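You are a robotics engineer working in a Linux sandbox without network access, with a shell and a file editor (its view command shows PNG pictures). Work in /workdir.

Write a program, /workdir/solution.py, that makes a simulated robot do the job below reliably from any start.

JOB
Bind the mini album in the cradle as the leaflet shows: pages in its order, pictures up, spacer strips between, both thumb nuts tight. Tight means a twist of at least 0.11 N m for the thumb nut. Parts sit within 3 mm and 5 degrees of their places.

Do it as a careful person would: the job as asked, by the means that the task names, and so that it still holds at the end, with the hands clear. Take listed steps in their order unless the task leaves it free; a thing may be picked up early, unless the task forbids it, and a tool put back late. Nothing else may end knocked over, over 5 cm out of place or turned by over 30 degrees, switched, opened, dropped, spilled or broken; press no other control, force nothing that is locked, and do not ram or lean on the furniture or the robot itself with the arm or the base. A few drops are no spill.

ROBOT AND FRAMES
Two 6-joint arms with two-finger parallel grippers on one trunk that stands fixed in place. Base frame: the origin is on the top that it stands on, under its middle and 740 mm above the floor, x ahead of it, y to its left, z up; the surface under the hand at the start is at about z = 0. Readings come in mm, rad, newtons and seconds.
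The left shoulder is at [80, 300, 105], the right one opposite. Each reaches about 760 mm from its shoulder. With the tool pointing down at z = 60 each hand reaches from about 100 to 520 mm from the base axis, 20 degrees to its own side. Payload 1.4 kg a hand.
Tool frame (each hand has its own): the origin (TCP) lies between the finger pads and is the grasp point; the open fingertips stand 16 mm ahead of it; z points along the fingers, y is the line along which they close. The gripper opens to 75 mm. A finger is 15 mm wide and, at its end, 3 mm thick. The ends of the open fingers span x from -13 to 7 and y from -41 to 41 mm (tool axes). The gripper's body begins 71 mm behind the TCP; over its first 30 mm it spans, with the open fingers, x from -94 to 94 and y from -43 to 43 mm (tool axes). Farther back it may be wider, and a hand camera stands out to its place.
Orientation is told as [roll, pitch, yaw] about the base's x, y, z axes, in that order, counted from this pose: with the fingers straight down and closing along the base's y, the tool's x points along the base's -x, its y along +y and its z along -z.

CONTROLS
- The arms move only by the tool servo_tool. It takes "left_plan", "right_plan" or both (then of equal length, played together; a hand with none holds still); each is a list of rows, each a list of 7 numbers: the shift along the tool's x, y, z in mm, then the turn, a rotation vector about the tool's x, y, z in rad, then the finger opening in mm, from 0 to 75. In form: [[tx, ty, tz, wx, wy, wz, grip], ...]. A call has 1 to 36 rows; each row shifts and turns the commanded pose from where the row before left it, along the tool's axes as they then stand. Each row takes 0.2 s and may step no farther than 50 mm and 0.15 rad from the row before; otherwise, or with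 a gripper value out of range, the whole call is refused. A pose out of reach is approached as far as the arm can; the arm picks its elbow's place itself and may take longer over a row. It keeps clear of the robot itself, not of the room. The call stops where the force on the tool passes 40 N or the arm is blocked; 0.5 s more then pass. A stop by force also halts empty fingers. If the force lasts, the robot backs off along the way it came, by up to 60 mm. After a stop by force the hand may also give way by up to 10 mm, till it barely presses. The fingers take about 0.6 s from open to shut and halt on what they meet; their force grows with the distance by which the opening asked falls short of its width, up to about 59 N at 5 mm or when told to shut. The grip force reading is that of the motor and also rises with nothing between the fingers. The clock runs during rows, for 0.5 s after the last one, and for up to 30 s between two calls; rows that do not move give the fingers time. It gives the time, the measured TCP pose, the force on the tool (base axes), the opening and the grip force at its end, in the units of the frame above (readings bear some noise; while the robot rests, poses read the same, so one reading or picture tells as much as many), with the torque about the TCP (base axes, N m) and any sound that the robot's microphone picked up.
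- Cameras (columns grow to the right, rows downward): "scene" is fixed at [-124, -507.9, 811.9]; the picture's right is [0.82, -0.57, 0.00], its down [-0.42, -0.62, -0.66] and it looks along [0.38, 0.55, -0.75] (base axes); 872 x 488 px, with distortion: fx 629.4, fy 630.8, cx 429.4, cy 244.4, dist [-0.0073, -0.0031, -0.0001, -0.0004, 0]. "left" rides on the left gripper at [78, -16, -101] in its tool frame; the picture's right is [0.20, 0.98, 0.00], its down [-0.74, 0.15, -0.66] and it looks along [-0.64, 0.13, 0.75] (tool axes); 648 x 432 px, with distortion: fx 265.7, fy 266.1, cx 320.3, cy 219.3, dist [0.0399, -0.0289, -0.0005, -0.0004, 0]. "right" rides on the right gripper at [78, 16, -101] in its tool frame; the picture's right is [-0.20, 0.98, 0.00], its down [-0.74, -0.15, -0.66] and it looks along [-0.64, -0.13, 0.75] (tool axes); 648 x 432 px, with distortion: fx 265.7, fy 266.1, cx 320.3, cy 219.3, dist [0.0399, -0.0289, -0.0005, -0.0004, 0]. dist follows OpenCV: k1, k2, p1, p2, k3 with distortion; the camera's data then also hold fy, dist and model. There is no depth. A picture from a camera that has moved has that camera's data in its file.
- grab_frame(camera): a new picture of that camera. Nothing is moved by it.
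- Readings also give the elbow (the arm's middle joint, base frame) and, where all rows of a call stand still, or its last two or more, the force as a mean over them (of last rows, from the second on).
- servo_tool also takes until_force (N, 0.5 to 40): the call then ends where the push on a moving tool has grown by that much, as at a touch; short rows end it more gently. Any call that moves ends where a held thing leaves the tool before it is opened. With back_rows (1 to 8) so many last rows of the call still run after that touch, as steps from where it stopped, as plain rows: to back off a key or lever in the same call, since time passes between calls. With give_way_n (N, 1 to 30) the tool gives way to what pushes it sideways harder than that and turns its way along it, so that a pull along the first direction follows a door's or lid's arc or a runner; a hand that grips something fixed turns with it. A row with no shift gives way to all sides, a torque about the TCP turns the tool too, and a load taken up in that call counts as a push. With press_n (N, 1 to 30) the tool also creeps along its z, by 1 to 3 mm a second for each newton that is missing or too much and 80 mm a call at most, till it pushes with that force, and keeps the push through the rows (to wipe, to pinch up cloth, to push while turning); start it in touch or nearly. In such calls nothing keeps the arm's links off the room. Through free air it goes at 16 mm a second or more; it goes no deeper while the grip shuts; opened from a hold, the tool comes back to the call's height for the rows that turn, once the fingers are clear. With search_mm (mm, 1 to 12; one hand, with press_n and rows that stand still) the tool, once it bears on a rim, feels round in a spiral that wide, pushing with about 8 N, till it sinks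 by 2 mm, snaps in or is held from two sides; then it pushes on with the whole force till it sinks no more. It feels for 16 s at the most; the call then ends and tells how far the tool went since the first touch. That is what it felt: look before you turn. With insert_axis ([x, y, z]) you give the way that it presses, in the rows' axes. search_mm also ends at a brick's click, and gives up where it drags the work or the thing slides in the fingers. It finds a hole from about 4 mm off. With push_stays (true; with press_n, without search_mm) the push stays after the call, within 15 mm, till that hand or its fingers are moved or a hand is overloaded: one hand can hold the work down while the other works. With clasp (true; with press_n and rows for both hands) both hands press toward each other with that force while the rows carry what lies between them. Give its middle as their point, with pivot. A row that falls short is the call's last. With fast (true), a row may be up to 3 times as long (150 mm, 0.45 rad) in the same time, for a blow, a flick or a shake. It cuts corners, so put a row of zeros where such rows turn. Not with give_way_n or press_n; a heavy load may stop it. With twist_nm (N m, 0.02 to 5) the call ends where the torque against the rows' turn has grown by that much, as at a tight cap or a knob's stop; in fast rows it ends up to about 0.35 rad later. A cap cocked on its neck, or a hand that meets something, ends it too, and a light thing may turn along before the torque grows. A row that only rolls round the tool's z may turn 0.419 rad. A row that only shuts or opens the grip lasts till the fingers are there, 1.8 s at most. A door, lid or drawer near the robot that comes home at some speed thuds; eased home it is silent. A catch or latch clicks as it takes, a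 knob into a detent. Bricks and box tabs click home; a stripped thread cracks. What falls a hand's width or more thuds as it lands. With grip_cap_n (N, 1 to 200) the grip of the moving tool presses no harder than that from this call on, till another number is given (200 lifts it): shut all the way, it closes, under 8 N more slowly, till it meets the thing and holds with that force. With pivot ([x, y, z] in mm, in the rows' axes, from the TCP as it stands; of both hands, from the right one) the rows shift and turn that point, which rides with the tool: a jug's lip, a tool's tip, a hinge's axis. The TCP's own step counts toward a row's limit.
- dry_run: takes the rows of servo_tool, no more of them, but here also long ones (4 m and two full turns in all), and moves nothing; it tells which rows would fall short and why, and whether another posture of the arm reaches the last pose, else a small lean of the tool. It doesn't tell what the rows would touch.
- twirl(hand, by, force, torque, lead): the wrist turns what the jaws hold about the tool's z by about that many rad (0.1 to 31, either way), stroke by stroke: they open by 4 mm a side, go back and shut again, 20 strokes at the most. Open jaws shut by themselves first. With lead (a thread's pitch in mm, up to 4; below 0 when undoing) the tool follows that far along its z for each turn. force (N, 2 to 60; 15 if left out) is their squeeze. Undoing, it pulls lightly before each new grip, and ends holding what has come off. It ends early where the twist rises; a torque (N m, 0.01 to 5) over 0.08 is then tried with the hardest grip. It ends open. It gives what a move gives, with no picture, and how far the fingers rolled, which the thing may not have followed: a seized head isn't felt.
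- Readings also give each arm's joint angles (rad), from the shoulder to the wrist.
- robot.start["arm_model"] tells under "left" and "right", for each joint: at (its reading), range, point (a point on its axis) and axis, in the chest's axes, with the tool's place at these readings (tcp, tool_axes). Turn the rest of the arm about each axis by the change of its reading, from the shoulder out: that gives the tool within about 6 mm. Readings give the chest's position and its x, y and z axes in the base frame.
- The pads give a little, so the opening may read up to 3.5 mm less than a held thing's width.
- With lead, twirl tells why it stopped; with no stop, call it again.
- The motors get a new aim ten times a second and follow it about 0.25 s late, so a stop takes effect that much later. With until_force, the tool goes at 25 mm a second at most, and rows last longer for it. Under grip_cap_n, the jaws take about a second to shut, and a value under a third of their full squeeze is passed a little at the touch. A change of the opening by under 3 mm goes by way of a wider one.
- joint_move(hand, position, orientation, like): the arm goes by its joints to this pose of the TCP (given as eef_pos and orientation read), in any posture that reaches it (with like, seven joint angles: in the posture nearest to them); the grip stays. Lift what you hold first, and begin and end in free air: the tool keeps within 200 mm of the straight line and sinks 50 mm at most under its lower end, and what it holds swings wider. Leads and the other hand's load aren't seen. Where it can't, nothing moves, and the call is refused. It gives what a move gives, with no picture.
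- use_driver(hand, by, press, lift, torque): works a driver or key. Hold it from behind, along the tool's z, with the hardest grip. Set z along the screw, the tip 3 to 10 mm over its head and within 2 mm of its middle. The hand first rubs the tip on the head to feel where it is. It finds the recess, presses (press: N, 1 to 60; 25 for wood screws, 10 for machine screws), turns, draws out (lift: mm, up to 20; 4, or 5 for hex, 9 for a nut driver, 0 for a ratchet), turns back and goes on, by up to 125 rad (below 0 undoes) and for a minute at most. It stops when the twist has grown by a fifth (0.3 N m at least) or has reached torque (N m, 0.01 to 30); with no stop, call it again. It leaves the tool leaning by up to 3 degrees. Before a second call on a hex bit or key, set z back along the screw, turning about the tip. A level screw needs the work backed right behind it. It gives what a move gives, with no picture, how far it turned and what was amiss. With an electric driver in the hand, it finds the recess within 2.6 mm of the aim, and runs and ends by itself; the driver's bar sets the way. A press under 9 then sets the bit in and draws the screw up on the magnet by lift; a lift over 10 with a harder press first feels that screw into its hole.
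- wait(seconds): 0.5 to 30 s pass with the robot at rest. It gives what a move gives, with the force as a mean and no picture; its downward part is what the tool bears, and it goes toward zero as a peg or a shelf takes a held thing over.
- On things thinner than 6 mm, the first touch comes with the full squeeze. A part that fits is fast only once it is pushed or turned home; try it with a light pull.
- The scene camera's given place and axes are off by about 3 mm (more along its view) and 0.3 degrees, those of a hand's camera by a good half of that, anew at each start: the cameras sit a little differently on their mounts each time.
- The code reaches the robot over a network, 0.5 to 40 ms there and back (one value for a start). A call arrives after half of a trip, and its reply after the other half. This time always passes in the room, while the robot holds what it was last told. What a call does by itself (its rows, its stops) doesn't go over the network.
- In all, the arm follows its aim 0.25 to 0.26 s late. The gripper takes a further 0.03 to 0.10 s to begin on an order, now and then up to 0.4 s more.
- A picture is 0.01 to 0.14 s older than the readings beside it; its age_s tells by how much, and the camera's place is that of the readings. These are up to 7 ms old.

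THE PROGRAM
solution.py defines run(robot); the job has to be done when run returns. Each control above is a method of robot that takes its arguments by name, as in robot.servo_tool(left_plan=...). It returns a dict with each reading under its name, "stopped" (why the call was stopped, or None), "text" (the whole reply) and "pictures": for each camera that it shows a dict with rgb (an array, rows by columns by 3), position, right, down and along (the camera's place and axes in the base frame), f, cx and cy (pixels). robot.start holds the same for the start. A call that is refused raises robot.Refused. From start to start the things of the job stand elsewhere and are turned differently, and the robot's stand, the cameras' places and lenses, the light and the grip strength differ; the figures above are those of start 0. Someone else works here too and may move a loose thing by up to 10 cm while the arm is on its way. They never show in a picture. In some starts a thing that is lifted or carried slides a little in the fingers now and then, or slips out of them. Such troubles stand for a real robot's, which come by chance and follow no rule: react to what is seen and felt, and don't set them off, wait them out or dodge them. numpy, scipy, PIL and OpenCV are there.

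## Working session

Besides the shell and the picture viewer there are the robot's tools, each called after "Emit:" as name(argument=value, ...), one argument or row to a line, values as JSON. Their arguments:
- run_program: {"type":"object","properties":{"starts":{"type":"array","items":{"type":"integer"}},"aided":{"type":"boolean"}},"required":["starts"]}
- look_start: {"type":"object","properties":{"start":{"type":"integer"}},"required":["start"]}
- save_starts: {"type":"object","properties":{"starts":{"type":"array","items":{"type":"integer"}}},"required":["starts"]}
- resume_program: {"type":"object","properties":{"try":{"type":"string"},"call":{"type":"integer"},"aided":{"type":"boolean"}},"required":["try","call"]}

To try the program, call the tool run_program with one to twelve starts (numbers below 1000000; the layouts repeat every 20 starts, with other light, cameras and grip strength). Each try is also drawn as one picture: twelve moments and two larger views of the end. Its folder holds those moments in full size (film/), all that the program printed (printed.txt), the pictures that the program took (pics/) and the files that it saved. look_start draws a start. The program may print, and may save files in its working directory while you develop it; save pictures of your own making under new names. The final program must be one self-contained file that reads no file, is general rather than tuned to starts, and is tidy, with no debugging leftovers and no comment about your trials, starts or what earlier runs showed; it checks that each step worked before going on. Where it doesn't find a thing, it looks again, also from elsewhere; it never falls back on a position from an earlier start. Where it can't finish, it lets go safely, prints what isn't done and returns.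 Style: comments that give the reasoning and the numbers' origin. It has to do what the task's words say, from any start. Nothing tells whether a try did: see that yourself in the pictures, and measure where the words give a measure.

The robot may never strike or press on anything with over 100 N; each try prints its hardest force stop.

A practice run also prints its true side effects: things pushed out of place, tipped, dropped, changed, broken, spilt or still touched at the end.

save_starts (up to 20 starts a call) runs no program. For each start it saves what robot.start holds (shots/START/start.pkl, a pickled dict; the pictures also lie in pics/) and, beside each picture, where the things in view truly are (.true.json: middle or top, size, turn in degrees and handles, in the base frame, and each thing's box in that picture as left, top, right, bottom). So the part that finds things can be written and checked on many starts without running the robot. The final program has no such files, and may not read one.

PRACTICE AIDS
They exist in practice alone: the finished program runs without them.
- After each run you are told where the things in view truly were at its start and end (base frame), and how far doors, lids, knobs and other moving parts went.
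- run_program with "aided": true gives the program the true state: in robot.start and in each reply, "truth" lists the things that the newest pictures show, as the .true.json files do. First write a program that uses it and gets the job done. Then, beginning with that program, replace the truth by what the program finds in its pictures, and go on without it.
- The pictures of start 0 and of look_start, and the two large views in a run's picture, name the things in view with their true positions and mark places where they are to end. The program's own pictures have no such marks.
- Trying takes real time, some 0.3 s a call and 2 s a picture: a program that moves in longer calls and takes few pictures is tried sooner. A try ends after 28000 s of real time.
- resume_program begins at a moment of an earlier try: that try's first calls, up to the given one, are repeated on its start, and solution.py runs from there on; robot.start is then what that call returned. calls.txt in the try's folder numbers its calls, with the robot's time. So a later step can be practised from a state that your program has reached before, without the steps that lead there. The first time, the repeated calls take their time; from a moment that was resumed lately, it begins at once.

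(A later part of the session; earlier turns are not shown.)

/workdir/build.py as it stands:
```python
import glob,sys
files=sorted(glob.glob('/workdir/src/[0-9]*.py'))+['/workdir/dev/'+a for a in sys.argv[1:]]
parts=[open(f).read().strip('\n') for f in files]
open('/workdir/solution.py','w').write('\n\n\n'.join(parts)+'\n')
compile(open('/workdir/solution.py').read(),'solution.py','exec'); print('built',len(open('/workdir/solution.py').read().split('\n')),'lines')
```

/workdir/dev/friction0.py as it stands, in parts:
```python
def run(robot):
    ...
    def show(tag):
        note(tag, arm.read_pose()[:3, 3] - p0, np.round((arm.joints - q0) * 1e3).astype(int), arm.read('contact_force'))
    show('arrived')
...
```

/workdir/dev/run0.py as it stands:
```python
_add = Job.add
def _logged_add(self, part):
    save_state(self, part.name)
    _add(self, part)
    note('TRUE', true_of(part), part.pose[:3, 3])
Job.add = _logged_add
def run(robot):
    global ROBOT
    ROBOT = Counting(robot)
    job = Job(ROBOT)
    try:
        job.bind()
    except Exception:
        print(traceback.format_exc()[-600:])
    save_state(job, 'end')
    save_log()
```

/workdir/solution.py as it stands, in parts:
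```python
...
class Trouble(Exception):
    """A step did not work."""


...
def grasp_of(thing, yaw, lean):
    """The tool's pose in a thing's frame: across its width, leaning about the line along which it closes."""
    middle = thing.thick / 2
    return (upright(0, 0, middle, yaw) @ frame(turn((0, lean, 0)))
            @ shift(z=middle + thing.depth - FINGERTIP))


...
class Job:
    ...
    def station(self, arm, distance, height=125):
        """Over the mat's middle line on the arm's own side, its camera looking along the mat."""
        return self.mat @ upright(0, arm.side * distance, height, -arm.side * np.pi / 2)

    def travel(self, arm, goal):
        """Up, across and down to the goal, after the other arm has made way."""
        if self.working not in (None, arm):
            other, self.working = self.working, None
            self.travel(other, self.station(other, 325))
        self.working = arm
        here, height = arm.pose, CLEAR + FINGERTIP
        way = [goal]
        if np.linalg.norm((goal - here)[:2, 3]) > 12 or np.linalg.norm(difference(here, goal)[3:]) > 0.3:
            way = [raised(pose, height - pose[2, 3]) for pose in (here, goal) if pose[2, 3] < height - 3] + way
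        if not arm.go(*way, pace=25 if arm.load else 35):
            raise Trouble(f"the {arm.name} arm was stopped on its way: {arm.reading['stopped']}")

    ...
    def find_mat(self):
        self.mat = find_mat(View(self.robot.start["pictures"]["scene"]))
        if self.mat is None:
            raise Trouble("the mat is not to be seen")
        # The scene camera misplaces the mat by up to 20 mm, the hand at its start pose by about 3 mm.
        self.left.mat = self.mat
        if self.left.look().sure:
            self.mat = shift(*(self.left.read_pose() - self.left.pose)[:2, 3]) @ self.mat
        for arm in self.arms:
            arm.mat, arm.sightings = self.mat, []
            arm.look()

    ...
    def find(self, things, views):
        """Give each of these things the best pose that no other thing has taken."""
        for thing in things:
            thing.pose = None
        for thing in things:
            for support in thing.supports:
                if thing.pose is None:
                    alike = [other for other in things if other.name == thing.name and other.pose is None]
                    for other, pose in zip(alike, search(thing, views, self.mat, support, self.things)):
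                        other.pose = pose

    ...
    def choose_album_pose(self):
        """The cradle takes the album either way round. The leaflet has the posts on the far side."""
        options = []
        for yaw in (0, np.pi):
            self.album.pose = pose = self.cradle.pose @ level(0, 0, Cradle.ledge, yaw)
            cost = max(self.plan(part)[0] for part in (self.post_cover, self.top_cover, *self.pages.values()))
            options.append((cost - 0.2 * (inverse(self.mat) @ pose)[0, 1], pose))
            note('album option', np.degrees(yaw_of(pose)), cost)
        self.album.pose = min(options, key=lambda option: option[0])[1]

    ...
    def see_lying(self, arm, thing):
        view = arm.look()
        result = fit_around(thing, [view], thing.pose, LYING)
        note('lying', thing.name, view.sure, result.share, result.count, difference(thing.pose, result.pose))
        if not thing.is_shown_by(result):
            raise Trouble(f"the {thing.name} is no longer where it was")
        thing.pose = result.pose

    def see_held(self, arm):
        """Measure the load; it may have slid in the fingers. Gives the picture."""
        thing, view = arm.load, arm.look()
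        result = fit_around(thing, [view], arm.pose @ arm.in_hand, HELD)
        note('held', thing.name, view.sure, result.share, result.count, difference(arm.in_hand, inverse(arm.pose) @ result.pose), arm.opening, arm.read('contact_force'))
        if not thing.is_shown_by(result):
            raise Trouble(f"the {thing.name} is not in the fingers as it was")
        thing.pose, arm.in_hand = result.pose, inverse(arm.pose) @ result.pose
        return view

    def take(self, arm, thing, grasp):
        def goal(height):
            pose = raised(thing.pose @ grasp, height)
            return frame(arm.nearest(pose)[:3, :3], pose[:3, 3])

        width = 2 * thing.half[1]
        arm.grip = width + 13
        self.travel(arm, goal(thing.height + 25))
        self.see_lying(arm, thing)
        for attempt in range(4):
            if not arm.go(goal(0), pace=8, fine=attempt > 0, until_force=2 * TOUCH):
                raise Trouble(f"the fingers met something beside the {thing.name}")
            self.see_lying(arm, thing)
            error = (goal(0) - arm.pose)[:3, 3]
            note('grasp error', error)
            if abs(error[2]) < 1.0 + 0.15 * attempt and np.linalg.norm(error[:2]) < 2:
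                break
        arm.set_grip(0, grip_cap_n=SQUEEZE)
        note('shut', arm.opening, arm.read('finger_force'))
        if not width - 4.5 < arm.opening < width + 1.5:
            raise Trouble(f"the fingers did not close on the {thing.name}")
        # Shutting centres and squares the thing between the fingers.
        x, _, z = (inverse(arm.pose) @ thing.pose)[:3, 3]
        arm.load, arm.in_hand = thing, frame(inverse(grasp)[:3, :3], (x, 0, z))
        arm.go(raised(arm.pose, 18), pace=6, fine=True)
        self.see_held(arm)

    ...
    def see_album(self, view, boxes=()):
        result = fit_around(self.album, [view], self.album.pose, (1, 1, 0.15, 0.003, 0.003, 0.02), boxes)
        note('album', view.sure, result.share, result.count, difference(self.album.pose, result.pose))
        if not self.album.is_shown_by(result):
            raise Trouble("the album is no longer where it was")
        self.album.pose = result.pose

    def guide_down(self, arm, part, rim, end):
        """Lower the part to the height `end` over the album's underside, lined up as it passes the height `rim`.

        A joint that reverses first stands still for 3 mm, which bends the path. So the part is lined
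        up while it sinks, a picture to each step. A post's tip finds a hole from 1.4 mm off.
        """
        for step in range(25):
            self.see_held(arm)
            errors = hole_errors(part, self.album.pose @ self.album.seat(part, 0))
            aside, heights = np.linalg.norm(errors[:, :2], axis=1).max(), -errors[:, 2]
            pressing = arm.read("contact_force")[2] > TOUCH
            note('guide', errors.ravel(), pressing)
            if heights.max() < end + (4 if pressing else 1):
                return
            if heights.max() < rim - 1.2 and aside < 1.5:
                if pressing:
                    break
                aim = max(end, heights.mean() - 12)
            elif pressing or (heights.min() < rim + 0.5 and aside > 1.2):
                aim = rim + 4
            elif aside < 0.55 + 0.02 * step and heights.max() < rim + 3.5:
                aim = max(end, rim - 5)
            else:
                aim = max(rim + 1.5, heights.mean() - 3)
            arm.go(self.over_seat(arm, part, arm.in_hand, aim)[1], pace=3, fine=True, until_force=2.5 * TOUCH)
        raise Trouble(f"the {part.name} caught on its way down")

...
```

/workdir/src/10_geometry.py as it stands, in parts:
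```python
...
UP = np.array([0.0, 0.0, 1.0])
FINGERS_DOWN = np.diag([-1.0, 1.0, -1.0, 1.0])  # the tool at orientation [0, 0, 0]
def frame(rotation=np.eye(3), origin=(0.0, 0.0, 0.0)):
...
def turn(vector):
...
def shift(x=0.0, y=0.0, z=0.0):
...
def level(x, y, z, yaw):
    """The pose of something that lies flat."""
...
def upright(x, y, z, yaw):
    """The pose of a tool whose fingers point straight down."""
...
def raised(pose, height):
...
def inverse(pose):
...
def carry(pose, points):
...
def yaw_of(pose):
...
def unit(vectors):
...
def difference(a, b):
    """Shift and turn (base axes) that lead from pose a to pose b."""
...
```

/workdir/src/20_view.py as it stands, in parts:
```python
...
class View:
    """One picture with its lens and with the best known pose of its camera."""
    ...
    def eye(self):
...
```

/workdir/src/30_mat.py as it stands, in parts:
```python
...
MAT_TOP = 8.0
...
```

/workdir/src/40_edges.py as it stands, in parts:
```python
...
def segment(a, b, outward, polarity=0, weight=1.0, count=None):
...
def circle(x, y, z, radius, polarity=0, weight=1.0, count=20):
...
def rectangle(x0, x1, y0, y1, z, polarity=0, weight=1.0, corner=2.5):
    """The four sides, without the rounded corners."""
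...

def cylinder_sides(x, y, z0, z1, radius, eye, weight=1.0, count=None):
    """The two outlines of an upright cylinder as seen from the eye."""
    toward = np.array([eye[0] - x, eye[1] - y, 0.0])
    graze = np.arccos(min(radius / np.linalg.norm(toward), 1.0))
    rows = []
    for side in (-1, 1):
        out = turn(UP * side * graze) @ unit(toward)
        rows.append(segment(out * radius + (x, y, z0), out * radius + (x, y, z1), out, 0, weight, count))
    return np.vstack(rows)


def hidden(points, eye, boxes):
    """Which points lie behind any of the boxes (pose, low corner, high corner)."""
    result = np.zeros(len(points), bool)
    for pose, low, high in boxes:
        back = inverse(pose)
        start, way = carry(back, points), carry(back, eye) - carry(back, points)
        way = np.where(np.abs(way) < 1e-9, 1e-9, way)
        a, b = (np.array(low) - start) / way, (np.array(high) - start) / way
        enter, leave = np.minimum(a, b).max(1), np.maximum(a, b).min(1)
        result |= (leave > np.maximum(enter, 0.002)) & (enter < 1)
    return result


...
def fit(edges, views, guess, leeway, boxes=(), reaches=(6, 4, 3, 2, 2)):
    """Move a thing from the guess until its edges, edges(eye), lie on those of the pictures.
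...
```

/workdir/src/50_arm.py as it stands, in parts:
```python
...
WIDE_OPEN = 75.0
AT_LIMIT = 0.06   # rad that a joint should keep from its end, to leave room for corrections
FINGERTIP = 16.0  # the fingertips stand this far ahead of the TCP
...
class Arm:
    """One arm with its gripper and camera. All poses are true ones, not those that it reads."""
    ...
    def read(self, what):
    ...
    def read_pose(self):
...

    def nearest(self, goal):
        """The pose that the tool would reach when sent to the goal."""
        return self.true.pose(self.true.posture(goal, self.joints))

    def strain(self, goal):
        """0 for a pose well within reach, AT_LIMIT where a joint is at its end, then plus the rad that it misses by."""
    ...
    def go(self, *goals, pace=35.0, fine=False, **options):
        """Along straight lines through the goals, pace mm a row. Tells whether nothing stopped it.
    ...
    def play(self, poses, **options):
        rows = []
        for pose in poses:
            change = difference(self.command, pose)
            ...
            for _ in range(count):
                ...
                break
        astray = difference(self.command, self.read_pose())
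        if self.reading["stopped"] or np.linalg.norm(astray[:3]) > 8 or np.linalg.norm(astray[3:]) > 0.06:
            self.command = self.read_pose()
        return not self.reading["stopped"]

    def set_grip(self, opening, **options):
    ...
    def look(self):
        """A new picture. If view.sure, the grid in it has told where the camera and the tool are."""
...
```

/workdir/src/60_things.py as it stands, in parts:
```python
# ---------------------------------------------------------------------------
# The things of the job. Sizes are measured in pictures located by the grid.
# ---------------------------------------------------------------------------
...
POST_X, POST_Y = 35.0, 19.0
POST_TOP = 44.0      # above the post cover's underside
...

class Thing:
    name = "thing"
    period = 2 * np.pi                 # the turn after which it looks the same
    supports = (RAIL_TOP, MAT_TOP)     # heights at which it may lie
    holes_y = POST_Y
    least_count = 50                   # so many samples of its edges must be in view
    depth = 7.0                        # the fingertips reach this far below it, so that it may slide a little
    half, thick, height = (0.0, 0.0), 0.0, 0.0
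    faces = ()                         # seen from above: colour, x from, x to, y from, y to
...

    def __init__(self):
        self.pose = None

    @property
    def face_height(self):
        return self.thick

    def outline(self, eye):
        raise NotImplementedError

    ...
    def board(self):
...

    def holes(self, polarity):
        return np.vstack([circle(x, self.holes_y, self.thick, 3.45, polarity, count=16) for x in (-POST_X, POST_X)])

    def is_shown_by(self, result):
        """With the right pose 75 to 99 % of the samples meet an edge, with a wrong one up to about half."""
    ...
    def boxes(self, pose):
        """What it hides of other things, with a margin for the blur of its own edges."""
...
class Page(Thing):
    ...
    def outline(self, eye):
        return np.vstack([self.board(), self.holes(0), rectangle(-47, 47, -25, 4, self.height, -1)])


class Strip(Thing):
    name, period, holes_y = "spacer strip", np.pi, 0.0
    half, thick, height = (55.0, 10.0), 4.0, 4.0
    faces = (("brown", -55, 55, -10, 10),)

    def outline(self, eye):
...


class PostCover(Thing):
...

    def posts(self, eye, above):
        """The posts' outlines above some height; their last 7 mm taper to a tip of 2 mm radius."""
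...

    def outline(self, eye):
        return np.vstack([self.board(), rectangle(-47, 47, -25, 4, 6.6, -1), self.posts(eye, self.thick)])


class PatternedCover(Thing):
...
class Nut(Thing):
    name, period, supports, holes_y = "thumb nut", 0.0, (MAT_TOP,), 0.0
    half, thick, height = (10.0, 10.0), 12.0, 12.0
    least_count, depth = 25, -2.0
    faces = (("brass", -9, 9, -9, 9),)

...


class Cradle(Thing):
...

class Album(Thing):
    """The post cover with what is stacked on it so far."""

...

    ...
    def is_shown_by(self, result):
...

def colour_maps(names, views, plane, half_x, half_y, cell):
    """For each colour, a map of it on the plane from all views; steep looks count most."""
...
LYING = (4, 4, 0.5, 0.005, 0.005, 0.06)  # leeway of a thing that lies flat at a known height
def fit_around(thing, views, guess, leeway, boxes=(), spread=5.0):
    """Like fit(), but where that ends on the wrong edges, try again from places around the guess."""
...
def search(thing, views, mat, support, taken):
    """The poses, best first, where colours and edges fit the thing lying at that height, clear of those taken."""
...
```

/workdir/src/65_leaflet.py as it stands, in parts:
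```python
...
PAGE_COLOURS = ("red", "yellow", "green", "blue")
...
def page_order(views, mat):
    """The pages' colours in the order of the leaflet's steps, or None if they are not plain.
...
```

View /tmp/a.png

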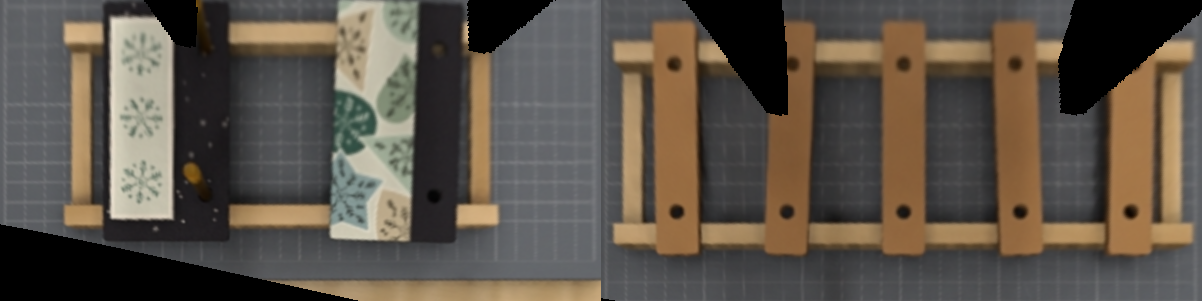

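```bash
cd /workdir; python - <<'E'
p='src/60_things.py'; s=open(p).read()
s=s.replace("    holes_y = POST_Y\n","    holes = ((-POST_X, POST_Y, 0), (POST_X, POST_Y, 0))\n")
s=s.replace("    depth = 7.0                        # the fingertips reach this far below it, so that it may slide a little\n","")
s=s.replace("""        self.pose = None

    @property
    def face_height""","""        self.pose = None
        self.seat = shift(y=POST_Y - self.holes[0][1])  # its place in the album's frame, but for the height

    @property
    def face_height""")
s=s.replace("""    def holes(self, polarity):
        return np.vstack([circle(x, self.holes_y, self.thick, 3.45, polarity, count=16) for x in (-POST_X, POST_X)])
""","""    def hole_rims(self):
        return np.vstack([circle(x, y, self.thick, 3.45, count=16) for x, y, _ in self.holes])
""")
s=s.replace("self.holes(0)","self.hole_rims()")
s=s.replace("""    name, period, holes_y = "spacer strip", np.pi, 0.0
""","""    name, period = "spacer strip", np.pi
    holes = ((-POST_X, 0, 0), (POST_X, 0, 0))
""")
s=s.replace("""    name, period, supports, holes_y = "thumb nut", 0.0, (MAT_TOP,), 0.0
""","""    name, period, supports = "thumb nut", 0.0, (MAT_TOP,)
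    holes = ((0, 0, 0),)
""")
s=s.replace("least_count, depth = 25, -2.0","least_count = 25")
a=s.index("    def posts(self, eye, above):"); b=s.index("    def outline(self, eye):\n        return np.vstack([self.board(), rectangle(-47, 47, -25, 4, 6.6")
s=s[:a]+s[b:]
s=s.replace("rectangle(-47, 47, -25, 4, 6.6, -1), self.posts(eye, self.thick)])","rectangle(-47, 47, -25, 4, 6.6, -1),\n                          *(post_edges(x, self.thick, eye) for x in (-POST_X, POST_X))])")
s=s.replace('''class Thing:
''','''def post_edges(x, above, eye):
    """A post's outline above some height; its last 7 mm taper to a tip of 2 mm radius."""
    rows = [circle(x, POST_Y, POST_TOP, 2.0, count=12),
            cone_sides((x, POST_Y), (POST_TOP - 7, 2.95), (POST_TOP - 1, 2.15), eye)]
    if above < POST_TOP - 10:
        rows.append(cone_sides((x, POST_Y), (above + 1, 2.95), (POST_TOP - 7, 2.95), eye))
    return np.vstack(rows)


class Thing:
''',1)
a=s.index("class Album(Thing):"); b=s.index("def colour_maps")
s=s[:a]+'''class Album:
    """The post cover with what is stacked on it so far, in the post cover's frame."""

    def __init__(self):
        self.pose = None
        self.parts = []
        self.free_posts = [-POST_X, POST_X]

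    @property
    def thick(self):
        return sum(part.thick for part in self.parts)

    def place_of(self, part, height):
        return self.pose @ raised(part.seat, height)

    def hole_errors(self, part, height):
        """The way from each of the part's holes to its place at that height."""
        return carry(self.place_of(part, height), part.holes) - carry(part.pose, part.holes)

    def edges(self, eye):
        return np.vstack([post_edges(x, self.thick, eye) for x in self.free_posts])


'''+s[b:]
open(p,'w').write(s)

p='src/40_edges.py'; s=open(p).read()
a=s.index("def cylinder_sides"); b=s.index("def hidden")
s=s[:a]+'''def cone_sides(axis, low, high, eye):
    """The two outlines of a slim upright cone as seen from the eye; low and high are (height, radius)."""
    toward = np.r_[eye[:2] - axis, 0]
    graze = np.arccos(min(low[1] / np.linalg.norm(toward), 1.0))
    rows = []
    for side in (-1, 1):
        out = turn(UP * side * graze) @ unit(toward)
        rows.append(segment(*(out * radius + (*axis, z) for z, radius in (low, high)), out,
                            count=int((high[0] - low[0]) / 1.5)))
    return np.vstack(rows)


'''+s[b:]
open(p,'w').write(s)

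p='src/50_arm.py'; s=open(p).read()
s=s.replace('''        astray = difference(self.command, self.read_pose())
        if self.reading["stopped"] or np.linalg.norm(astray[:3]) > 8 or np.linalg.norm(astray[3:]) > 0.06:
            self.command = self.read_pose()
        return not self.reading["stopped"]
''','''        astray = difference(self.command, self.read_pose())
        if self.reading["stopped"] or np.linalg.norm(astray[:3]) > 8 or np.linalg.norm(astray[3:]) > 0.06:
            self.command = self.read_pose()  # as the robot does after a stop, or a row that fell short
        return not self.reading["stopped"] and np.linalg.norm(astray[:3]) < 20
''')
open(p,'w').write(s)
E
cat > src/70_job.py <<'E'
# ---------------------------------------------------------------------------
# The job
# ---------------------------------------------------------------------------

CLEAR = 90.0      # fingertips and loads travel this high: the posts in the cradle reach up to z = 76
SQUEEZE = 30.0    # N
TOUCH = 8.0       # N; the joints' friction alone makes the vertical force read up to 4 N
DEPTH = 9.5       # the fingertips reach this far below a part on a rest, so that it may slide some way
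HELD = (3, 0.6, 3, 0.03, 0.08, 0.02)  # leeway of a thing in the fingers: it may slide and pivot between them


class Trouble(Exception):
    """A step did not work."""


def note(*a):
    pass


Plan = namedtuple("Plan", "cost arm grasp pose seat")


def grasp_of(thing, yaw, lean):
    """The tool's pose in a thing's frame: across its width, leaning about the line along which it closes."""
    depth = min(DEPTH, thing.pose[2, 3] - MAT_TOP - 2)
    middle = thing.thick / 2
    return upright(0, 0, middle, yaw) @ frame(turn((0, lean, 0))) @ shift(z=middle + depth - FINGERTIP)


class Job:
    def __init__(self, robot):
        self.robot = robot
        self.left, self.right = self.arms = [Arm(robot, name) for name in ("left", "right")]
        self.mat = None
        self.cradle, self.post_cover, self.top_cover = Cradle(), PostCover(), PatternedCover()
        self.pages = {colour: Page(colour) for colour in PAGE_COLOURS}
        self.strips, self.nuts = [Strip() for _ in range(5)], [Nut() for _ in range(2)]
        self.things = [self.cradle, self.post_cover, self.top_cover, *self.pages.values(), *self.strips, *self.nuts]
        self.album = Album()
        self.working = None  # the arm that is out of its parking place

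    # -- getting about --

    def station(self, arm, distance, height=125):
        """Over the mat's middle line on the arm's own side, its camera looking along the mat."""
        return self.mat @ upright(0, arm.side * distance, height, -arm.side * np.pi / 2)

    def park(self):
        """The arms refuse to bring their tools closer together than some 200 mm."""
        if self.working:
            self.travel(self.working, upright(230, self.working.side * 370, 190, 0))
            self.working = None

    def travel(self, arm, goal):
        """Up, across and down to the goal, after the other arm has made way."""
        if self.working is not arm:
            self.park()
        self.working = arm
        here, height = arm.pose, CLEAR + FINGERTIP
        way = [goal]
        if np.linalg.norm((goal - here)[:2, 3]) > 12 or np.linalg.norm(difference(here, goal)[3:]) > 0.3:
            way = [raised(pose, height - pose[2, 3]) for pose in (here, goal) if pose[2, 3] < height - 3] + way
        if not arm.go(*way, pace=25 if arm.load else 35):
            raise Trouble(f"the {arm.name} arm did not get through: {arm.reading['stopped']}")

    # -- finding things --

    def find_mat(self):
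        self.mat = find_mat(View(self.robot.start["pictures"]["scene"]))
        if self.mat is None:
            raise Trouble("the mat is not to be seen")
        # The scene camera misplaces the mat by up to 20 mm, the hand at its start pose by about 3 mm.
        self.left.mat = self.mat
        if self.left.look().sure:
            self.mat = shift(*(self.left.read_pose() - self.left.pose)[:2, 3]) @ self.mat
        for arm in self.arms:
            arm.mat, arm.sightings = self.mat, []
            arm.look()

    def survey(self):
        views = []
        for arm in (self.right, self.left):
            for distance in (325, 195, 80):
                self.travel(arm, self.station(arm, distance))
                views.append(arm.look())
        return [view for view in views if view.sure]

    def find(self, things, views):
        """Give each of these things the best pose that no other thing has taken."""
        for thing in things:
            thing.pose = None
        for thing in things:
            for support in thing.supports:
                if thing.pose is None:
                    alike = [other for other in things if other.name == thing.name and other.pose is None]
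                    for other, pose in zip(alike, search(thing, views, self.mat, support, self.things)):
                        other.pose = pose

    def read_leaflet(self):
        arm, views = self.left, []
        arm.grip = 0.0  # shut fingers hide less of it
        for y in (-40, 130):
            self.travel(arm, self.mat @ frame(turn((0, -0.7, 0)), (100, y, 220)) @ FINGERS_DOWN)
            views.append(arm.look())
        arm.grip = WIDE_OPEN
        return page_order(views, self.mat)

    # -- planning --

    def over_seat(self, arm, part, in_hand, height, seat=None):
        """The strain and the tool's pose that holds the part this high over the album's underside.

        At the end of its reach the tool cannot point straight down. A board may then roll a
        little about the line of its holes, which still lets it slide down the posts.
        """
        options = []
        holes, seat = shift(0, POST_Y, height), part.seat if seat is None else seat
        for roll in (0, 0.05, -0.05, 0.1, -0.1):
            goal = self.album.pose @ holes @ frame(turn((roll, 0, 0)), (0, 0, 0)) @ shift(y=-POST_Y) @ seat @ inverse(in_hand)
            options.append((arm.strain(goal) + 0.4 * abs(roll), goal))
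            if options[-1][0] < 0.02 or isinstance(part, Nut):
                break
        return min(options, key=lambda option: option[0])

    def plan(self, part):
        """The arm and the grasp that suit both taking and placing, with the part's pose and seat if it has several."""
        options = []
        height = 10 if part is self.post_cover else POST_TOP + 3
        for lean in (0, 0.12, -0.12, 0.25, -0.25):
            for arm in self.arms:
                if isinstance(part, Nut):
                    choices = [(0, level(*part.pose[:3, 3], arm.bearing(part.pose)),
                                level(x, POST_Y, 0, arm.bearing(self.album.pose) - yaw_of(self.album.pose)))
                               for x in self.album.free_posts]
                else:
                    choices = [(yaw, part.pose @ level(0, 0, 0, half), part.seat)
                               for yaw in (0, np.pi) for half in np.arange(0, 6, part.period)]
                for yaw, pose, seat in choices:
                    grasp = grasp_of(part, yaw, lean)
                    taking = arm.strain(pose @ grasp)
                    if taking < AT_LIMIT + 0.2:
                        placing = self.over_seat(arm, part, inverse(grasp), height, seat)[0]
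                        far = sum(arm.distance(place) for place in (pose, self.album.pose @ seat))
                        options.append(Plan(taking + 3 * placing + 0.15 * abs(lean) + 2e-5 * far, arm, grasp, pose, seat))
            if options and min(option.cost for option in options) < 0.035:
                break
        return min(options, key=lambda option: option.cost, default=Plan(np.inf, *[None] * 4))

    def choose_album_pose(self):
        """The cradle takes the album either way round. The leaflet has the posts on the far side."""
        options = []
        for yaw in (0, np.pi):
            self.album.pose = pose = self.cradle.pose @ level(0, 0, Cradle.ledge, yaw)
            cost = max(self.plan(part).cost for part in (self.post_cover, self.top_cover, *self.pages.values()))
            options.append((cost - 0.2 * (inverse(self.mat) @ pose)[0, 1], pose))
            note('album option', np.degrees(yaw_of(pose)), cost)
        self.album.pose = min(options, key=lambda option: option[0])[1]

    # -- taking --

    def see_lying(self, arm, thing):
        view = arm.look()
        result = fit_around(thing, [view], thing.pose, LYING)
        note('lying', thing.name, view.sure, result.share, result.count, difference(thing.pose, result.pose))
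        if not thing.is_shown_by(result):
            raise Trouble(f"the {thing.name} is no longer where it was")
        thing.pose = result.pose

    def see_held(self, arm):
        """Measure the load; it may have slid in the fingers. Gives the picture."""
        thing, view = arm.load, arm.look()
        result = fit_around(thing, [view], arm.pose @ arm.in_hand, HELD)
        note('held', thing.name, view.sure, result.share, result.count, difference(arm.in_hand, inverse(arm.pose) @ result.pose), arm.opening, arm.read('contact_force'))
        if not thing.is_shown_by(result):
            raise Trouble(f"the {thing.name} is not in the fingers as it was")
        thing.pose, arm.in_hand = result.pose, inverse(arm.pose) @ result.pose
        return view

    def take(self, arm, thing, grasp):
        def goal(height):
            pose = raised(thing.pose @ grasp, height)
            return frame(arm.nearest(pose)[:3, :3], pose[:3, 3])

        width = 2 * thing.half[1]
        arm.grip = width + 13
        self.travel(arm, goal(thing.height + 27))
        self.see_lying(arm, thing)
        for attempt in range(5):
            # The rests' cross-bars, 4 mm high, lie 9 mm beside the parts: the fingers close in before they pass them.
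            if not arm.go(goal(0 if attempt else 4), pace=8, fine=attempt > 0, until_force=2 * TOUCH):
                raise Trouble(f"the fingers met something beside the {thing.name}")
            self.see_lying(arm, thing)
            error = (goal(0) - arm.pose)[:3, 3]
            note('grasp error', error)
            if attempt and abs(error[2]) < 0.9 + 0.2 * attempt and np.linalg.norm(error[:2]) < 1.2 + 0.3 * attempt:
                break
            arm.grip = width + 8
        arm.set_grip(0, grip_cap_n=SQUEEZE)
        note('shut', arm.opening, arm.read('finger_force'))
        if not width - 4.5 < arm.opening < width + 1.5:
            raise Trouble(f"the fingers did not close on the {thing.name}")
        # Shutting centres and squares the thing between the fingers.
        x, _, z = (inverse(arm.pose) @ thing.pose)[:3, 3]
        arm.load, arm.in_hand = thing, frame(inverse(grasp)[:3, :3], (x, 0, z))
        arm.go(raised(arm.pose, 18), pace=6, fine=True)
        self.see_held(arm)

    def let_go(self, arm):
        """Open a little, for a picture stands 5 mm from a strip, and rise straight up."""
        arm.set_grip(2 * arm.load.half[1] + 3.5)
        arm.load = None
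        arm.go(raised(arm.pose, 16), pace=8, fine=True)
        arm.grip = WIDE_OPEN
        arm.go(raised(arm.pose, max(CLEAR + FINGERTIP - arm.pose[2, 3], 5)), pace=15, fine=True)

    # -- stacking --

    def see_album(self, view, boxes=()):
        """The top part shows where the posts are to within its play on them, their own outlines show the rest."""
        album, top = self.album, self.album.parts[-1]
        result = fit_around(top, [view], top.pose, (1.5, 1.5, 0.3, 0.02, 0.003, 0.02), boxes)
        if not top.is_shown_by(result):
            note('album', view.sure, result.share, result.count, difference(top.pose, result.pose))
            raise Trouble("the album is no longer where it was")
        top.pose = result.pose
        middle = carry(top.pose, top.holes).mean(0)
        rough = level(*middle[:2], album.pose[2, 3], yaw_of(top.pose)) @ shift(y=-POST_Y)
        posts = fit(album.edges, [view], rough, (0.5, 0.5, 0.05, 0.001, 0.001, 0.007), boxes, reaches=(3, 2, 2))
        note('album', view.sure, result.share, result.count, posts.share, posts.count, difference(album.pose, posts.pose), (posts.pose - rough)[:2, 3])
        album.pose = posts.pose

    def guide_down(self, arm, part, rim, end):
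        """Lower the part to the height `end` over the album's underside, lined up as it passes the height `rim`.

        A joint that reverses first stands still for 3 mm, which bends the path. So the part is lined
        up while it sinks, a picture to each step. A post's tip finds a hole from 1.4 mm off.
        """
        for step in range(25):
            self.see_held(arm)
            errors = self.album.hole_errors(part, 0)
            aside, heights = np.linalg.norm(errors[:, :2], axis=1).max(), -errors[:, 2]
            pressing = arm.read("contact_force")[2] > TOUCH
            note('guide', errors.ravel(), pressing)
            if heights.max() < rim - 1 and aside < 1.5:
                if pressing or heights.max() < end() + 1:
                    return
                aim = max(end(), heights.mean() - 12)
            elif pressing or (heights.min() < rim + 0.5 and aside > 1.2):
                aim = rim + 4
            elif aside < 0.55 + 0.02 * step and heights.max() < rim + 3.5:
                aim = max(end() - 1, rim - 5)
            else:
                aim = max(rim + 1.5, heights.mean() - 3)
            arm.go(self.over_seat(arm, part, arm.in_hand, aim)[1], pace=3, fine=True, until_force=2.5 * TOUCH)
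        raise Trouble(f"the {part.name} caught on its way down")

    def seat_post_cover(self, arm):
        part = self.post_cover
        aside = self.over_seat(arm, part, arm.in_hand, 35)[1]
        self.travel(arm, shift(*self.album.pose[:2, 1] * -60) @ aside)
        view = self.see_held(arm)
        result = fit_around(self.cradle, [view], self.cradle.pose, LYING, part.boxes(part.pose))
        note('cradle', result.share, result.count, difference(self.cradle.pose, result.pose))
        self.album.pose = result.pose @ inverse(self.cradle.pose) @ self.album.pose
        self.cradle.pose = result.pose
        arm.go(aside, self.over_seat(arm, part, arm.in_hand, 12)[1], pace=20)
        self.guide_down(arm, part, Cradle.height - Cradle.ledge, lambda: 0)
        self.let_go(arm)

    def thread(self, arm, part):
        def end():
            """The fingertips come down on the stack before the part does; it slides the rest of the way."""
            return self.album.thick + max(0, 0.5 - carry(inverse(arm.in_hand), (0, 0, FINGERTIP))[2])

        aside = self.over_seat(arm, part, arm.in_hand, POST_TOP + 18)[1]
        self.travel(arm, shift(*self.album.pose[:2, 1] * -65) @ aside)
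        self.see_album(self.see_held(arm), part.boxes(part.pose))
        arm.go(aside, self.over_seat(arm, part, arm.in_hand, POST_TOP + 7)[1], pace=20)
        self.guide_down(arm, part, POST_TOP, end)
        self.let_go(arm)

    def add(self, part):
        cost, arm, grasp, part.pose, part.seat = self.plan(part)
        note('PLAN', part.name, arm.name, cost, grasp[:3, 0])
        self.take(arm, part, grasp)
        if part is self.post_cover:
            self.seat_post_cover(arm)
        else:
            self.thread(arm, part)
        view = arm.look()
        seat = self.album.place_of(part, self.album.thick)
        result = fit_around(part, [view], seat, (1, 1, 3, 0.05, 0.05, 0.02))
        note('seated', result.share, result.count, difference(seat, result.pose))
        part.pose = raised(result.pose, -(result.pose - seat)[2, 3])
        self.album.parts.append(part)
        self.see_album(view)

    def bind(self):
        self.find_mat()
        self.find(self.things, self.survey())
        order = self.read_leaflet()
        note(order, [thing.name for thing in self.things if thing.pose is None])
        self.choose_album_pose()
        self.add(self.post_cover)
        for strip, part in zip(self.strips, [*(self.pages[colour] for colour in order), self.top_cover]):
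            self.add(strip)
            self.add(part)
E
python - <<'E'
p='/workdir/src/50_arm.py'; s=open(p).read()
s=s.replace('''    def nearest(self, goal):''','''    def bearing(self, pose):
        """The direction in which a place lies from the arm's foot."""
        return np.arctan2(*(pose[:3, 3] - self.chain.points[0])[1::-1])

    def distance(self, pose):
        return np.linalg.norm((pose[:3, 3] - self.chain.points[0])[:2])

    def nearest(self, goal):''')
open(p,'w').write(s)
E
grep -n "cylinder_sides" src/*.py; python build.py hooks.py run0.py
```

```text
built 1421 lines
```

Emit:
run_program(
  starts=[1,3,5,7,13,15],
  aided=true,
)

```text
start 1: the program ran to its end; ended at 342 s after 340 calls; force stops 0; side effects: none; picture: runs/016_start1/film.png
truly, at the start (base frame, mm): binding cradle middle [248.0, 68.0, 23.0], turned 171.0 degrees; post cover middle [225.0, -245.0, 42.0], turned -90.0 degrees; spacer strip middle [182.0, -95.0, 22.0], turned -89.0 degrees; album page middle [335.0, 231.0, 23.0], turned -87.0 degrees; spacer strip middle [236.0, -95.0, 22.0], turned -92.0 degrees; album page middle [225.0, 381.0, 23.0], turned -89.0 degrees; spacer strip middle [290.0, -95.0, 22.0], turned -90.0 degrees; album page middle [335.0, 381.0, 23.0], turned -91.0 degrees; spacer strip middle [344.0, -95.0, 22.0], turned -88.0 degrees; album page middle [225.0, 231.0, 23.0], turned -93.0 degrees; spacer strip middle [398.0, -95.0, 22.0], turned -91.0 degrees; patterned cover middle [335.0, -245.0, 22.0], turned -92.0 degrees; thumb nut middle [360.0, 105.0, 14.0], turned 90.0 degrees; thumb nut middle [360.0, 35.0, 14.0], turned 90.0 degrees; drying rest middle [280.0, -245.0, 14.0], turned -90.0 degrees; drying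 rest middle [280.0, 235.0, 14.0], turned -90.0 degrees
truly, at the end (base frame, mm): binding cradle middle [248.0, 68.0, 23.0], turned 171.0 degrees; post cover middle [248.0, 68.0, 54.0], turned -9.0 degrees; album page middle [251.0, 68.0, 42.0], turned -9.0 degrees; spacer strip middle [250.0, 87.0, 56.0], turned -9.0 degrees; album page middle [252.0, 68.0, 48.0], turned -9.0 degrees; spacer strip middle [250.0, 87.0, 50.0], turned -9.0 degrees; album page middle [252.0, 68.0, 54.0], turned -9.0 degrees; spacer strip middle [250.0, 88.0, 43.0], turned -9.0 degrees; album page middle [252.0, 67.0, 60.0], turned -9.0 degrees; spacer strip middle [250.0, 87.0, 62.0], turned -9.0 degrees; patterned cover middle [247.0, 68.0, 65.0], turned -9.0 degrees; thumb nut middle [360.0, 105.0, 14.0], turned 90.0 degrees; thumb nut middle [360.0, 35.0, 14.0], turned 90.0 degrees; project board middle [290.0, 70.0, 4.0], turned -90.0 degrees; drying rest middle [280.0, 385.0, 14.0], turned -90.0 degrees; drying rest middle [280.0, 235.0, 14.0], turned -90.0 degrees

start 3: the program ran to its end; ended at 362 s after 402 calls; force stops 0; side effects: none; picture: runs/016_start3/film.png
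truly, at the start (base frame, mm): binding cradle middle [280.0, 20.0, 23.0], turned -90.0 degrees; post cover middle [275.0, -295.0, 42.0], turned -90.0 degrees; spacer strip middle [232.0, -145.0, 22.0], turned -89.0 degrees; album page middle [385.0, 181.0, 23.0], turned -87.0 degrees; spacer strip middle [286.0, -145.0, 22.0], turned -92.0 degrees; album page middle [275.0, 331.0, 23.0], turned -89.0 degrees; spacer strip middle [340.0, -145.0, 22.0], turned -90.0 degrees; album page middle [385.0, 331.0, 23.0], turned -91.0 degrees; spacer strip middle [394.0, -145.0, 22.0], turned -88.0 degrees; album page middle [275.0, 181.0, 23.0], turned -93.0 degrees; spacer strip middle [448.0, -145.0, 22.0], turned -91.0 degrees; patterned cover middle [385.0, -295.0, 22.0], turned -92.0 degrees; thumb nut middle [410.0, 55.0, 14.0], turned 90.0 degrees; thumb nut middle [410.0, -15.0, 14.0], turned 90.0 degrees; drying rest middle [330.0, -295.0, 14.0], turned -90.0 degrees; drying rest middle [330.0, 335.0, 14.0], turned -90.0 degrees
truly, at the end (base frame, mm): binding cradle middle [280.0, 20.0, 23.0], turned -90.0 degrees; post cover middle [281.0, 19.0, 54.0], turned -90.0 degrees; spacer strip middle [299.0, 19.0, 50.0], turned -90.0 degrees; album page middle [281.0, 15.0, 42.0], turned -90.0 degrees; spacer strip middle [299.0, 20.0, 56.0], turned -90.0 degrees; album page middle [280.0, 14.0, 48.0], turned -90.0 degrees; spacer strip middle [300.0, 20.0, 37.0], turned -90.0 degrees; album page middle [280.0, 15.0, 54.0], turned -90.0 degrees; spacer strip middle [300.0, 19.0, 43.0], turned 90.0 degrees; album page middle [280.0, 15.0, 60.0], turned -90.0 degrees; spacer strip middle [300.0, 19.0, 62.0], turned 90.0 degrees; patterned cover middle [281.0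, 19.0, 65.0], turned -90.0 degrees; thumb nut middle [410.0, 55.0, 14.0], turned 90.0 degrees; thumb nut middle [410.0, -15.0, 14.0], turned 90.0 degrees; project board middle [340.0, 20.0, 4.0], turned -90.0 degrees; drying rest middle [330.0, 185.0, 14.0], turned -90.0 degrees

start 5: the program ran to its end; ended at 117 s after 138 calls; force stops 0; side effects: album spacer3 is still touched; picture: runs/016_start5/film.png
truly, at the start (base frame, mm): binding cradle middle [280.0, 70.0, 23.0], turned -90.0 degrees; post cover middle [275.0, -245.0, 42.0], turned -90.0 degrees; spacer strip middle [232.0, -95.0, 22.0], turned -89.0 degrees; album page middle [385.0, 231.0, 23.0], turned -87.0 degrees; spacer strip middle [286.0, -95.0, 22.0], turned -92.0 degrees; album page middle [275.0, 381.0, 23.0], turned -89.0 degrees; spacer strip middle [340.0, -95.0, 22.0], turned -90.0 degrees; album page middle [385.0, 381.0, 23.0], turned -91.0 degrees; spacer strip middle [394.0, -95.0, 22.0], turned -88.0 degrees; album page middle [275.0, 231.0, 23.0], turned -93.0 degrees; spacer strip middle [448.0, -95.0, 22.0], turned -91.0 degrees; patterned cover middle [385.0, -245.0, 22.0], turned -92.0 degrees; thumb nut middle [410.0, 105.0, 14.0], turned 90.0 degrees; thumb nut middle [410.0, 35.0, 14.0], turned 90.0 degrees; drying rest middle [330.0, 235.0, 14.0], turned -90.0 degrees; drying rest middle [330.0, -245.0, 14.0], turned -90.0 degrees
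truly, at the end (base frame, mm): binding cradle middle [280.0, 70.0, 23.0], turned -90.0 degrees; post cover middle [280.0, 71.0, 55.0], turned -90.0 degrees; spacer strip middle [232.0, -95.0, 22.0], turned -89.0 degrees; album page middle [385.0, 231.0, 23.0], turned -87.0 degrees; spacer strip middle [286.0, -95.0, 22.0], turned -92.0 degrees; album page middle [275.0, 381.0, 23.0], turned -89.0 degrees; spacer strip middle [340.0, -95.0, 22.0], turned -90.0 degrees; album page middle [385.0, 381.0, 23.0], turned -91.0 degrees; spacer strip middle [299.0, 72.0, 79.0], turned -90.0 degrees; album page middle [275.0, 231.0, 23.0], turned -93.0 degrees; spacer strip middle [448.0, -95.0, 22.0], turned -91.0 degrees; patterned cover middle [385.0, -245.0, 22.0], turned -92.0 degrees; thumb nut middle [410.0, 105.0, 14.0], turned 90.0 degrees; thumb nut middle [410.0, 35.0, 14.0], turned 90.0 degrees; project board middle [340.0, 70.0, 4.0], turned -90.0 degrees; drying rest middle [330.0, 235.0, 14.0], turned -90.0 degrees
n
    job.bind()
    ~~~~~~~~^^
  File "solution.py", line 1339, in bind
    self.add(strip)
    ~~~~~~~~^^^^^^^
  File "solution.py", line 1408, in _logged_add
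    _add(self, part)
    ~~~~^^^^^^^^^^^^
  File "solution.py", line 1322, in add
    self.thread(arm, part)
    ~~~~~~~~~~~^^^^^^^^^^^
  File "solution.py", line 1312, in thread
    self.guide_down(arm, part, POST_TOP, end)
    ~~~~~~~~~~~~~~~^^^^^^^^^^^^^^^^^^^^^^^^^^
  File "solution.py", line 1288, in guide_down
    raise Trouble(f"the {part.name} caught on its way down")
<run_path>.Trouble: the spacer strip caught on its way down

start 7: the program ran to its end; ended at 346 s after 344 calls; force stops 0; side effects: none; picture: runs/016_start7/film.png
truly, at the start (base frame, mm): binding cradle middle [280.0, 20.0, 23.0], turned -90.0 degrees; post cover middle [275.0, -295.0, 42.0], turned -90.0 degrees; spacer strip middle [232.0, -145.0, 22.0], turned -89.0 degrees; album page middle [385.0, 181.0, 23.0], turned -87.0 degrees; spacer strip middle [286.0, -145.0, 22.0], turned -92.0 degrees; album page middle [275.0, 331.0, 23.0], turned -89.0 degrees; spacer strip middle [340.0, -145.0, 22.0], turned -90.0 degrees; album page middle [385.0, 331.0, 23.0], turned -91.0 degrees; spacer strip middle [394.0, -145.0, 22.0], turned -88.0 degrees; album page middle [275.0, 181.0, 23.0], turned -93.0 degrees; spacer strip middle [448.0, -145.0, 22.0], turned -91.0 degrees; patterned cover middle [385.0, -295.0, 22.0], turned -92.0 degrees; thumb nut middle [410.0, 55.0, 14.0], turned 90.0 degrees; thumb nut middle [423.0, -20.0, 14.0], turned 135.0 degrees; drying rest middle [330.0, -295.0, 14.0], turned -90.0 degrees; drying rest middle [330.0, 335.0, 14.0], turned -90.0 degrees
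truly, at the end (base frame, mm): binding cradle middle [280.0, 20.0, 23.0], turned -90.0 degrees; post cover middle [281.0, 19.0, 54.0], turned -90.0 degrees; spacer strip middle [300.0, 20.0, 50.0], turned -90.0 degrees; album page middle [281.0, 15.0, 42.0], turned -89.0 degrees; spacer strip middle [300.0, 19.0, 56.0], turned -90.0 degrees; album page middle [280.0, 15.0, 48.0], turned -90.0 degrees; spacer strip middle [300.0, 20.0, 43.0], turned 90.0 degrees; album page middle [281.0, 15.0, 54.0], turned -90.0 degrees; album page middle [281.0, 15.0, 60.0], turned -90.0 degrees; spacer strip middle [300.0, 20.0, 62.0], turned -90.0 degrees; patterned cover middle [281.0, 19.0, 65.0], turned -90.0 degrees; thumb nut middle [410.0, 55.0, 14.0], turned 90.0 degrees; thumb nut middle [423.0, -20.0, 14.0], turned 135.0 degrees; project board middle [340.0, 20.0, 4.0], turned -90.0 degrees; drying rest middle [330.0, 185.0, 14.0], turned -90.0 degrees; drying rest middle [340.0, -145.0, 14.0], turned -90.0 degrees

start 13: the program ran to its end; ended at 330 s after 340 calls; force stops 0; side effects: none; picture: runs/016_start13/film.png
truly, at the start (base frame, mm): binding cradle middle [266.0, 68.0, 23.0], turned -67.0 degrees; post cover middle [275.0, -245.0, 42.0], turned -90.0 degrees; spacer strip middle [232.0, -95.0, 22.0], turned -89.0 degrees; album page middle [385.0, 231.0, 23.0], turned -87.0 degrees; spacer strip middle [286.0, -95.0, 22.0], turned -92.0 degrees; album page middle [275.0, 381.0, 23.0], turned -89.0 degrees; spacer strip middle [340.0, -95.0, 22.0], turned -90.0 degrees; album page middle [385.0, 381.0, 23.0], turned -91.0 degrees; spacer strip middle [394.0, -95.0, 22.0], turned -88.0 degrees; album page middle [275.0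, 231.0, 23.0], turned -93.0 degrees; spacer strip middle [448.0, -95.0, 22.0], turned -91.0 degrees; patterned cover middle [385.0, -245.0, 22.0], turned -92.0 degrees; thumb nut middle [410.0, 105.0, 14.0], turned 90.0 degrees; thumb nut middle [421.0, 45.0, 14.0], turned -172.0 degrees; drying rest middle [330.0, 235.0, 14.0], turned -90.0 degrees; drying rest middle [330.0, -245.0, 14.0], turned -90.0 degrees
truly, at the end (base frame, mm): binding cradle middle [266.0, 68.0, 23.0], turned -67.0 degrees; post cover middle [267.0, 68.0, 54.0], turned -67.0 degrees; spacer strip middle [285.0, 76.0, 43.0], turned -67.0 degrees; album page middle [268.0, 64.0, 42.0], turned -67.0 degrees; spacer strip middle [285.0, 76.0, 62.0], turned -67.0 degrees; album page middle [269.0, 64.0, 48.0], turned -67.0 degrees; spacer strip middle [284.0, 76.0, 50.0], turned -67.0 degrees; album page middle [269.0, 64.0, 54.0], turned -67.0 degrees; spacer strip middle [285.0, 76.0, 37.0], turned -67.0 degrees; album page middle [268.0, 64.0, 60.0], turned -67.0 degrees; spacer strip middle [284.0, 76.0, 56.0], turned -67.0 degrees; patterned cover middle [267.0, 67.0, 65.0], turned -66.0 degrees; thumb nut middle [410.0, 105.0, 14.0], turned 90.0 degrees; thumb nut middle [421.0, 45.0, 14.0], turned -172.0 degrees; project board middle [340.0, 70.0, 4.0], turned -90.0 degrees; drying rest middle [330.0, 235.0, 14.0], turned -90.0 degrees

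start 15: the program ran to its end; ended at 354 s after 382 calls; force stops 0; side effects: none; picture: runs/016_start15/film.png
truly, at the start (base frame, mm): binding cradle middle [234.0, 51.0, 23.0], turned 12.0 degrees; post cover middle [225.0, -245.0, 42.0], turned -90.0 degrees; spacer strip middle [182.0, -95.0, 22.0], turned -89.0 degrees; album page middle [335.0, 231.0, 23.0], turned -87.0 degrees; spacer strip middle [236.0, -95.0, 22.0], turned -92.0 degrees; album page middle [225.0, 381.0, 23.0], turned -89.0 degrees; spacer strip middle [290.0, -95.0, 22.0], turned -90.0 degrees; album page middle [335.0, 381.0, 23.0], turned -91.0 degrees; spacer strip middle [344.0, -95.0, 22.0], turned -88.0 degrees; album page middle [225.0, 231.0, 23.0], turned -93.0 degrees; spacer strip middle [398.0, -95.0, 22.0], turned -91.0 degrees; patterned cover middle [335.0, -245.0, 22.0], turned -92.0 degrees; thumb nut middle [360.0, 105.0, 14.0], turned 90.0 degrees; thumb nut middle [360.0, 35.0, 14.0], turned 90.0 degrees; drying rest middle [280.0, -245.0, 14.0], turned -90.0 degrees; drying rest middle [280.0, 235.0, 14.0], turned -90.0 degrees
truly, at the end (base frame, mm): binding cradle middle [234.0, 51.0, 23.0], turned 12.0 degrees; post cover middle [234.0, 50.0, 54.0], turned -168.0 degrees; spacer strip middle [237.0, 31.0, 43.0], turned -168.0 degrees; album page middle [230.0, 49.0, 42.0], turned -168.0 degrees; spacer strip middle [237.0, 32.0, 56.0], turned -168.0 degrees; album page middle [229.0, 49.0, 48.0], turned -168.0 degrees; album page middle [229.0, 49.0, 54.0], turned -168.0 degrees; spacer strip middle [238.0, 32.0, 50.0], turned -168.0 degrees; album page middle [229.0, 50.0, 60.0], turned -168.0 degrees; spacer strip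 middle [238.0, 31.0, 63.0], turned -168.0 degrees; patterned cover middle [234.0, 50.0, 65.0], turned -168.0 degrees; thumb nut middle [360.0, 105.0, 14.0], turned 90.0 degrees; thumb nut middle [360.0, 35.0, 14.0], turned 90.0 degrees; project board middle [290.0, 70.0, 4.0], turned -90.0 degrees; drying rest middle [290.0, -95.0, 14.0], turned -90.0 degrees; drying rest middle [280.0, 385.0, 14.0], turned -90.0 degrees
```

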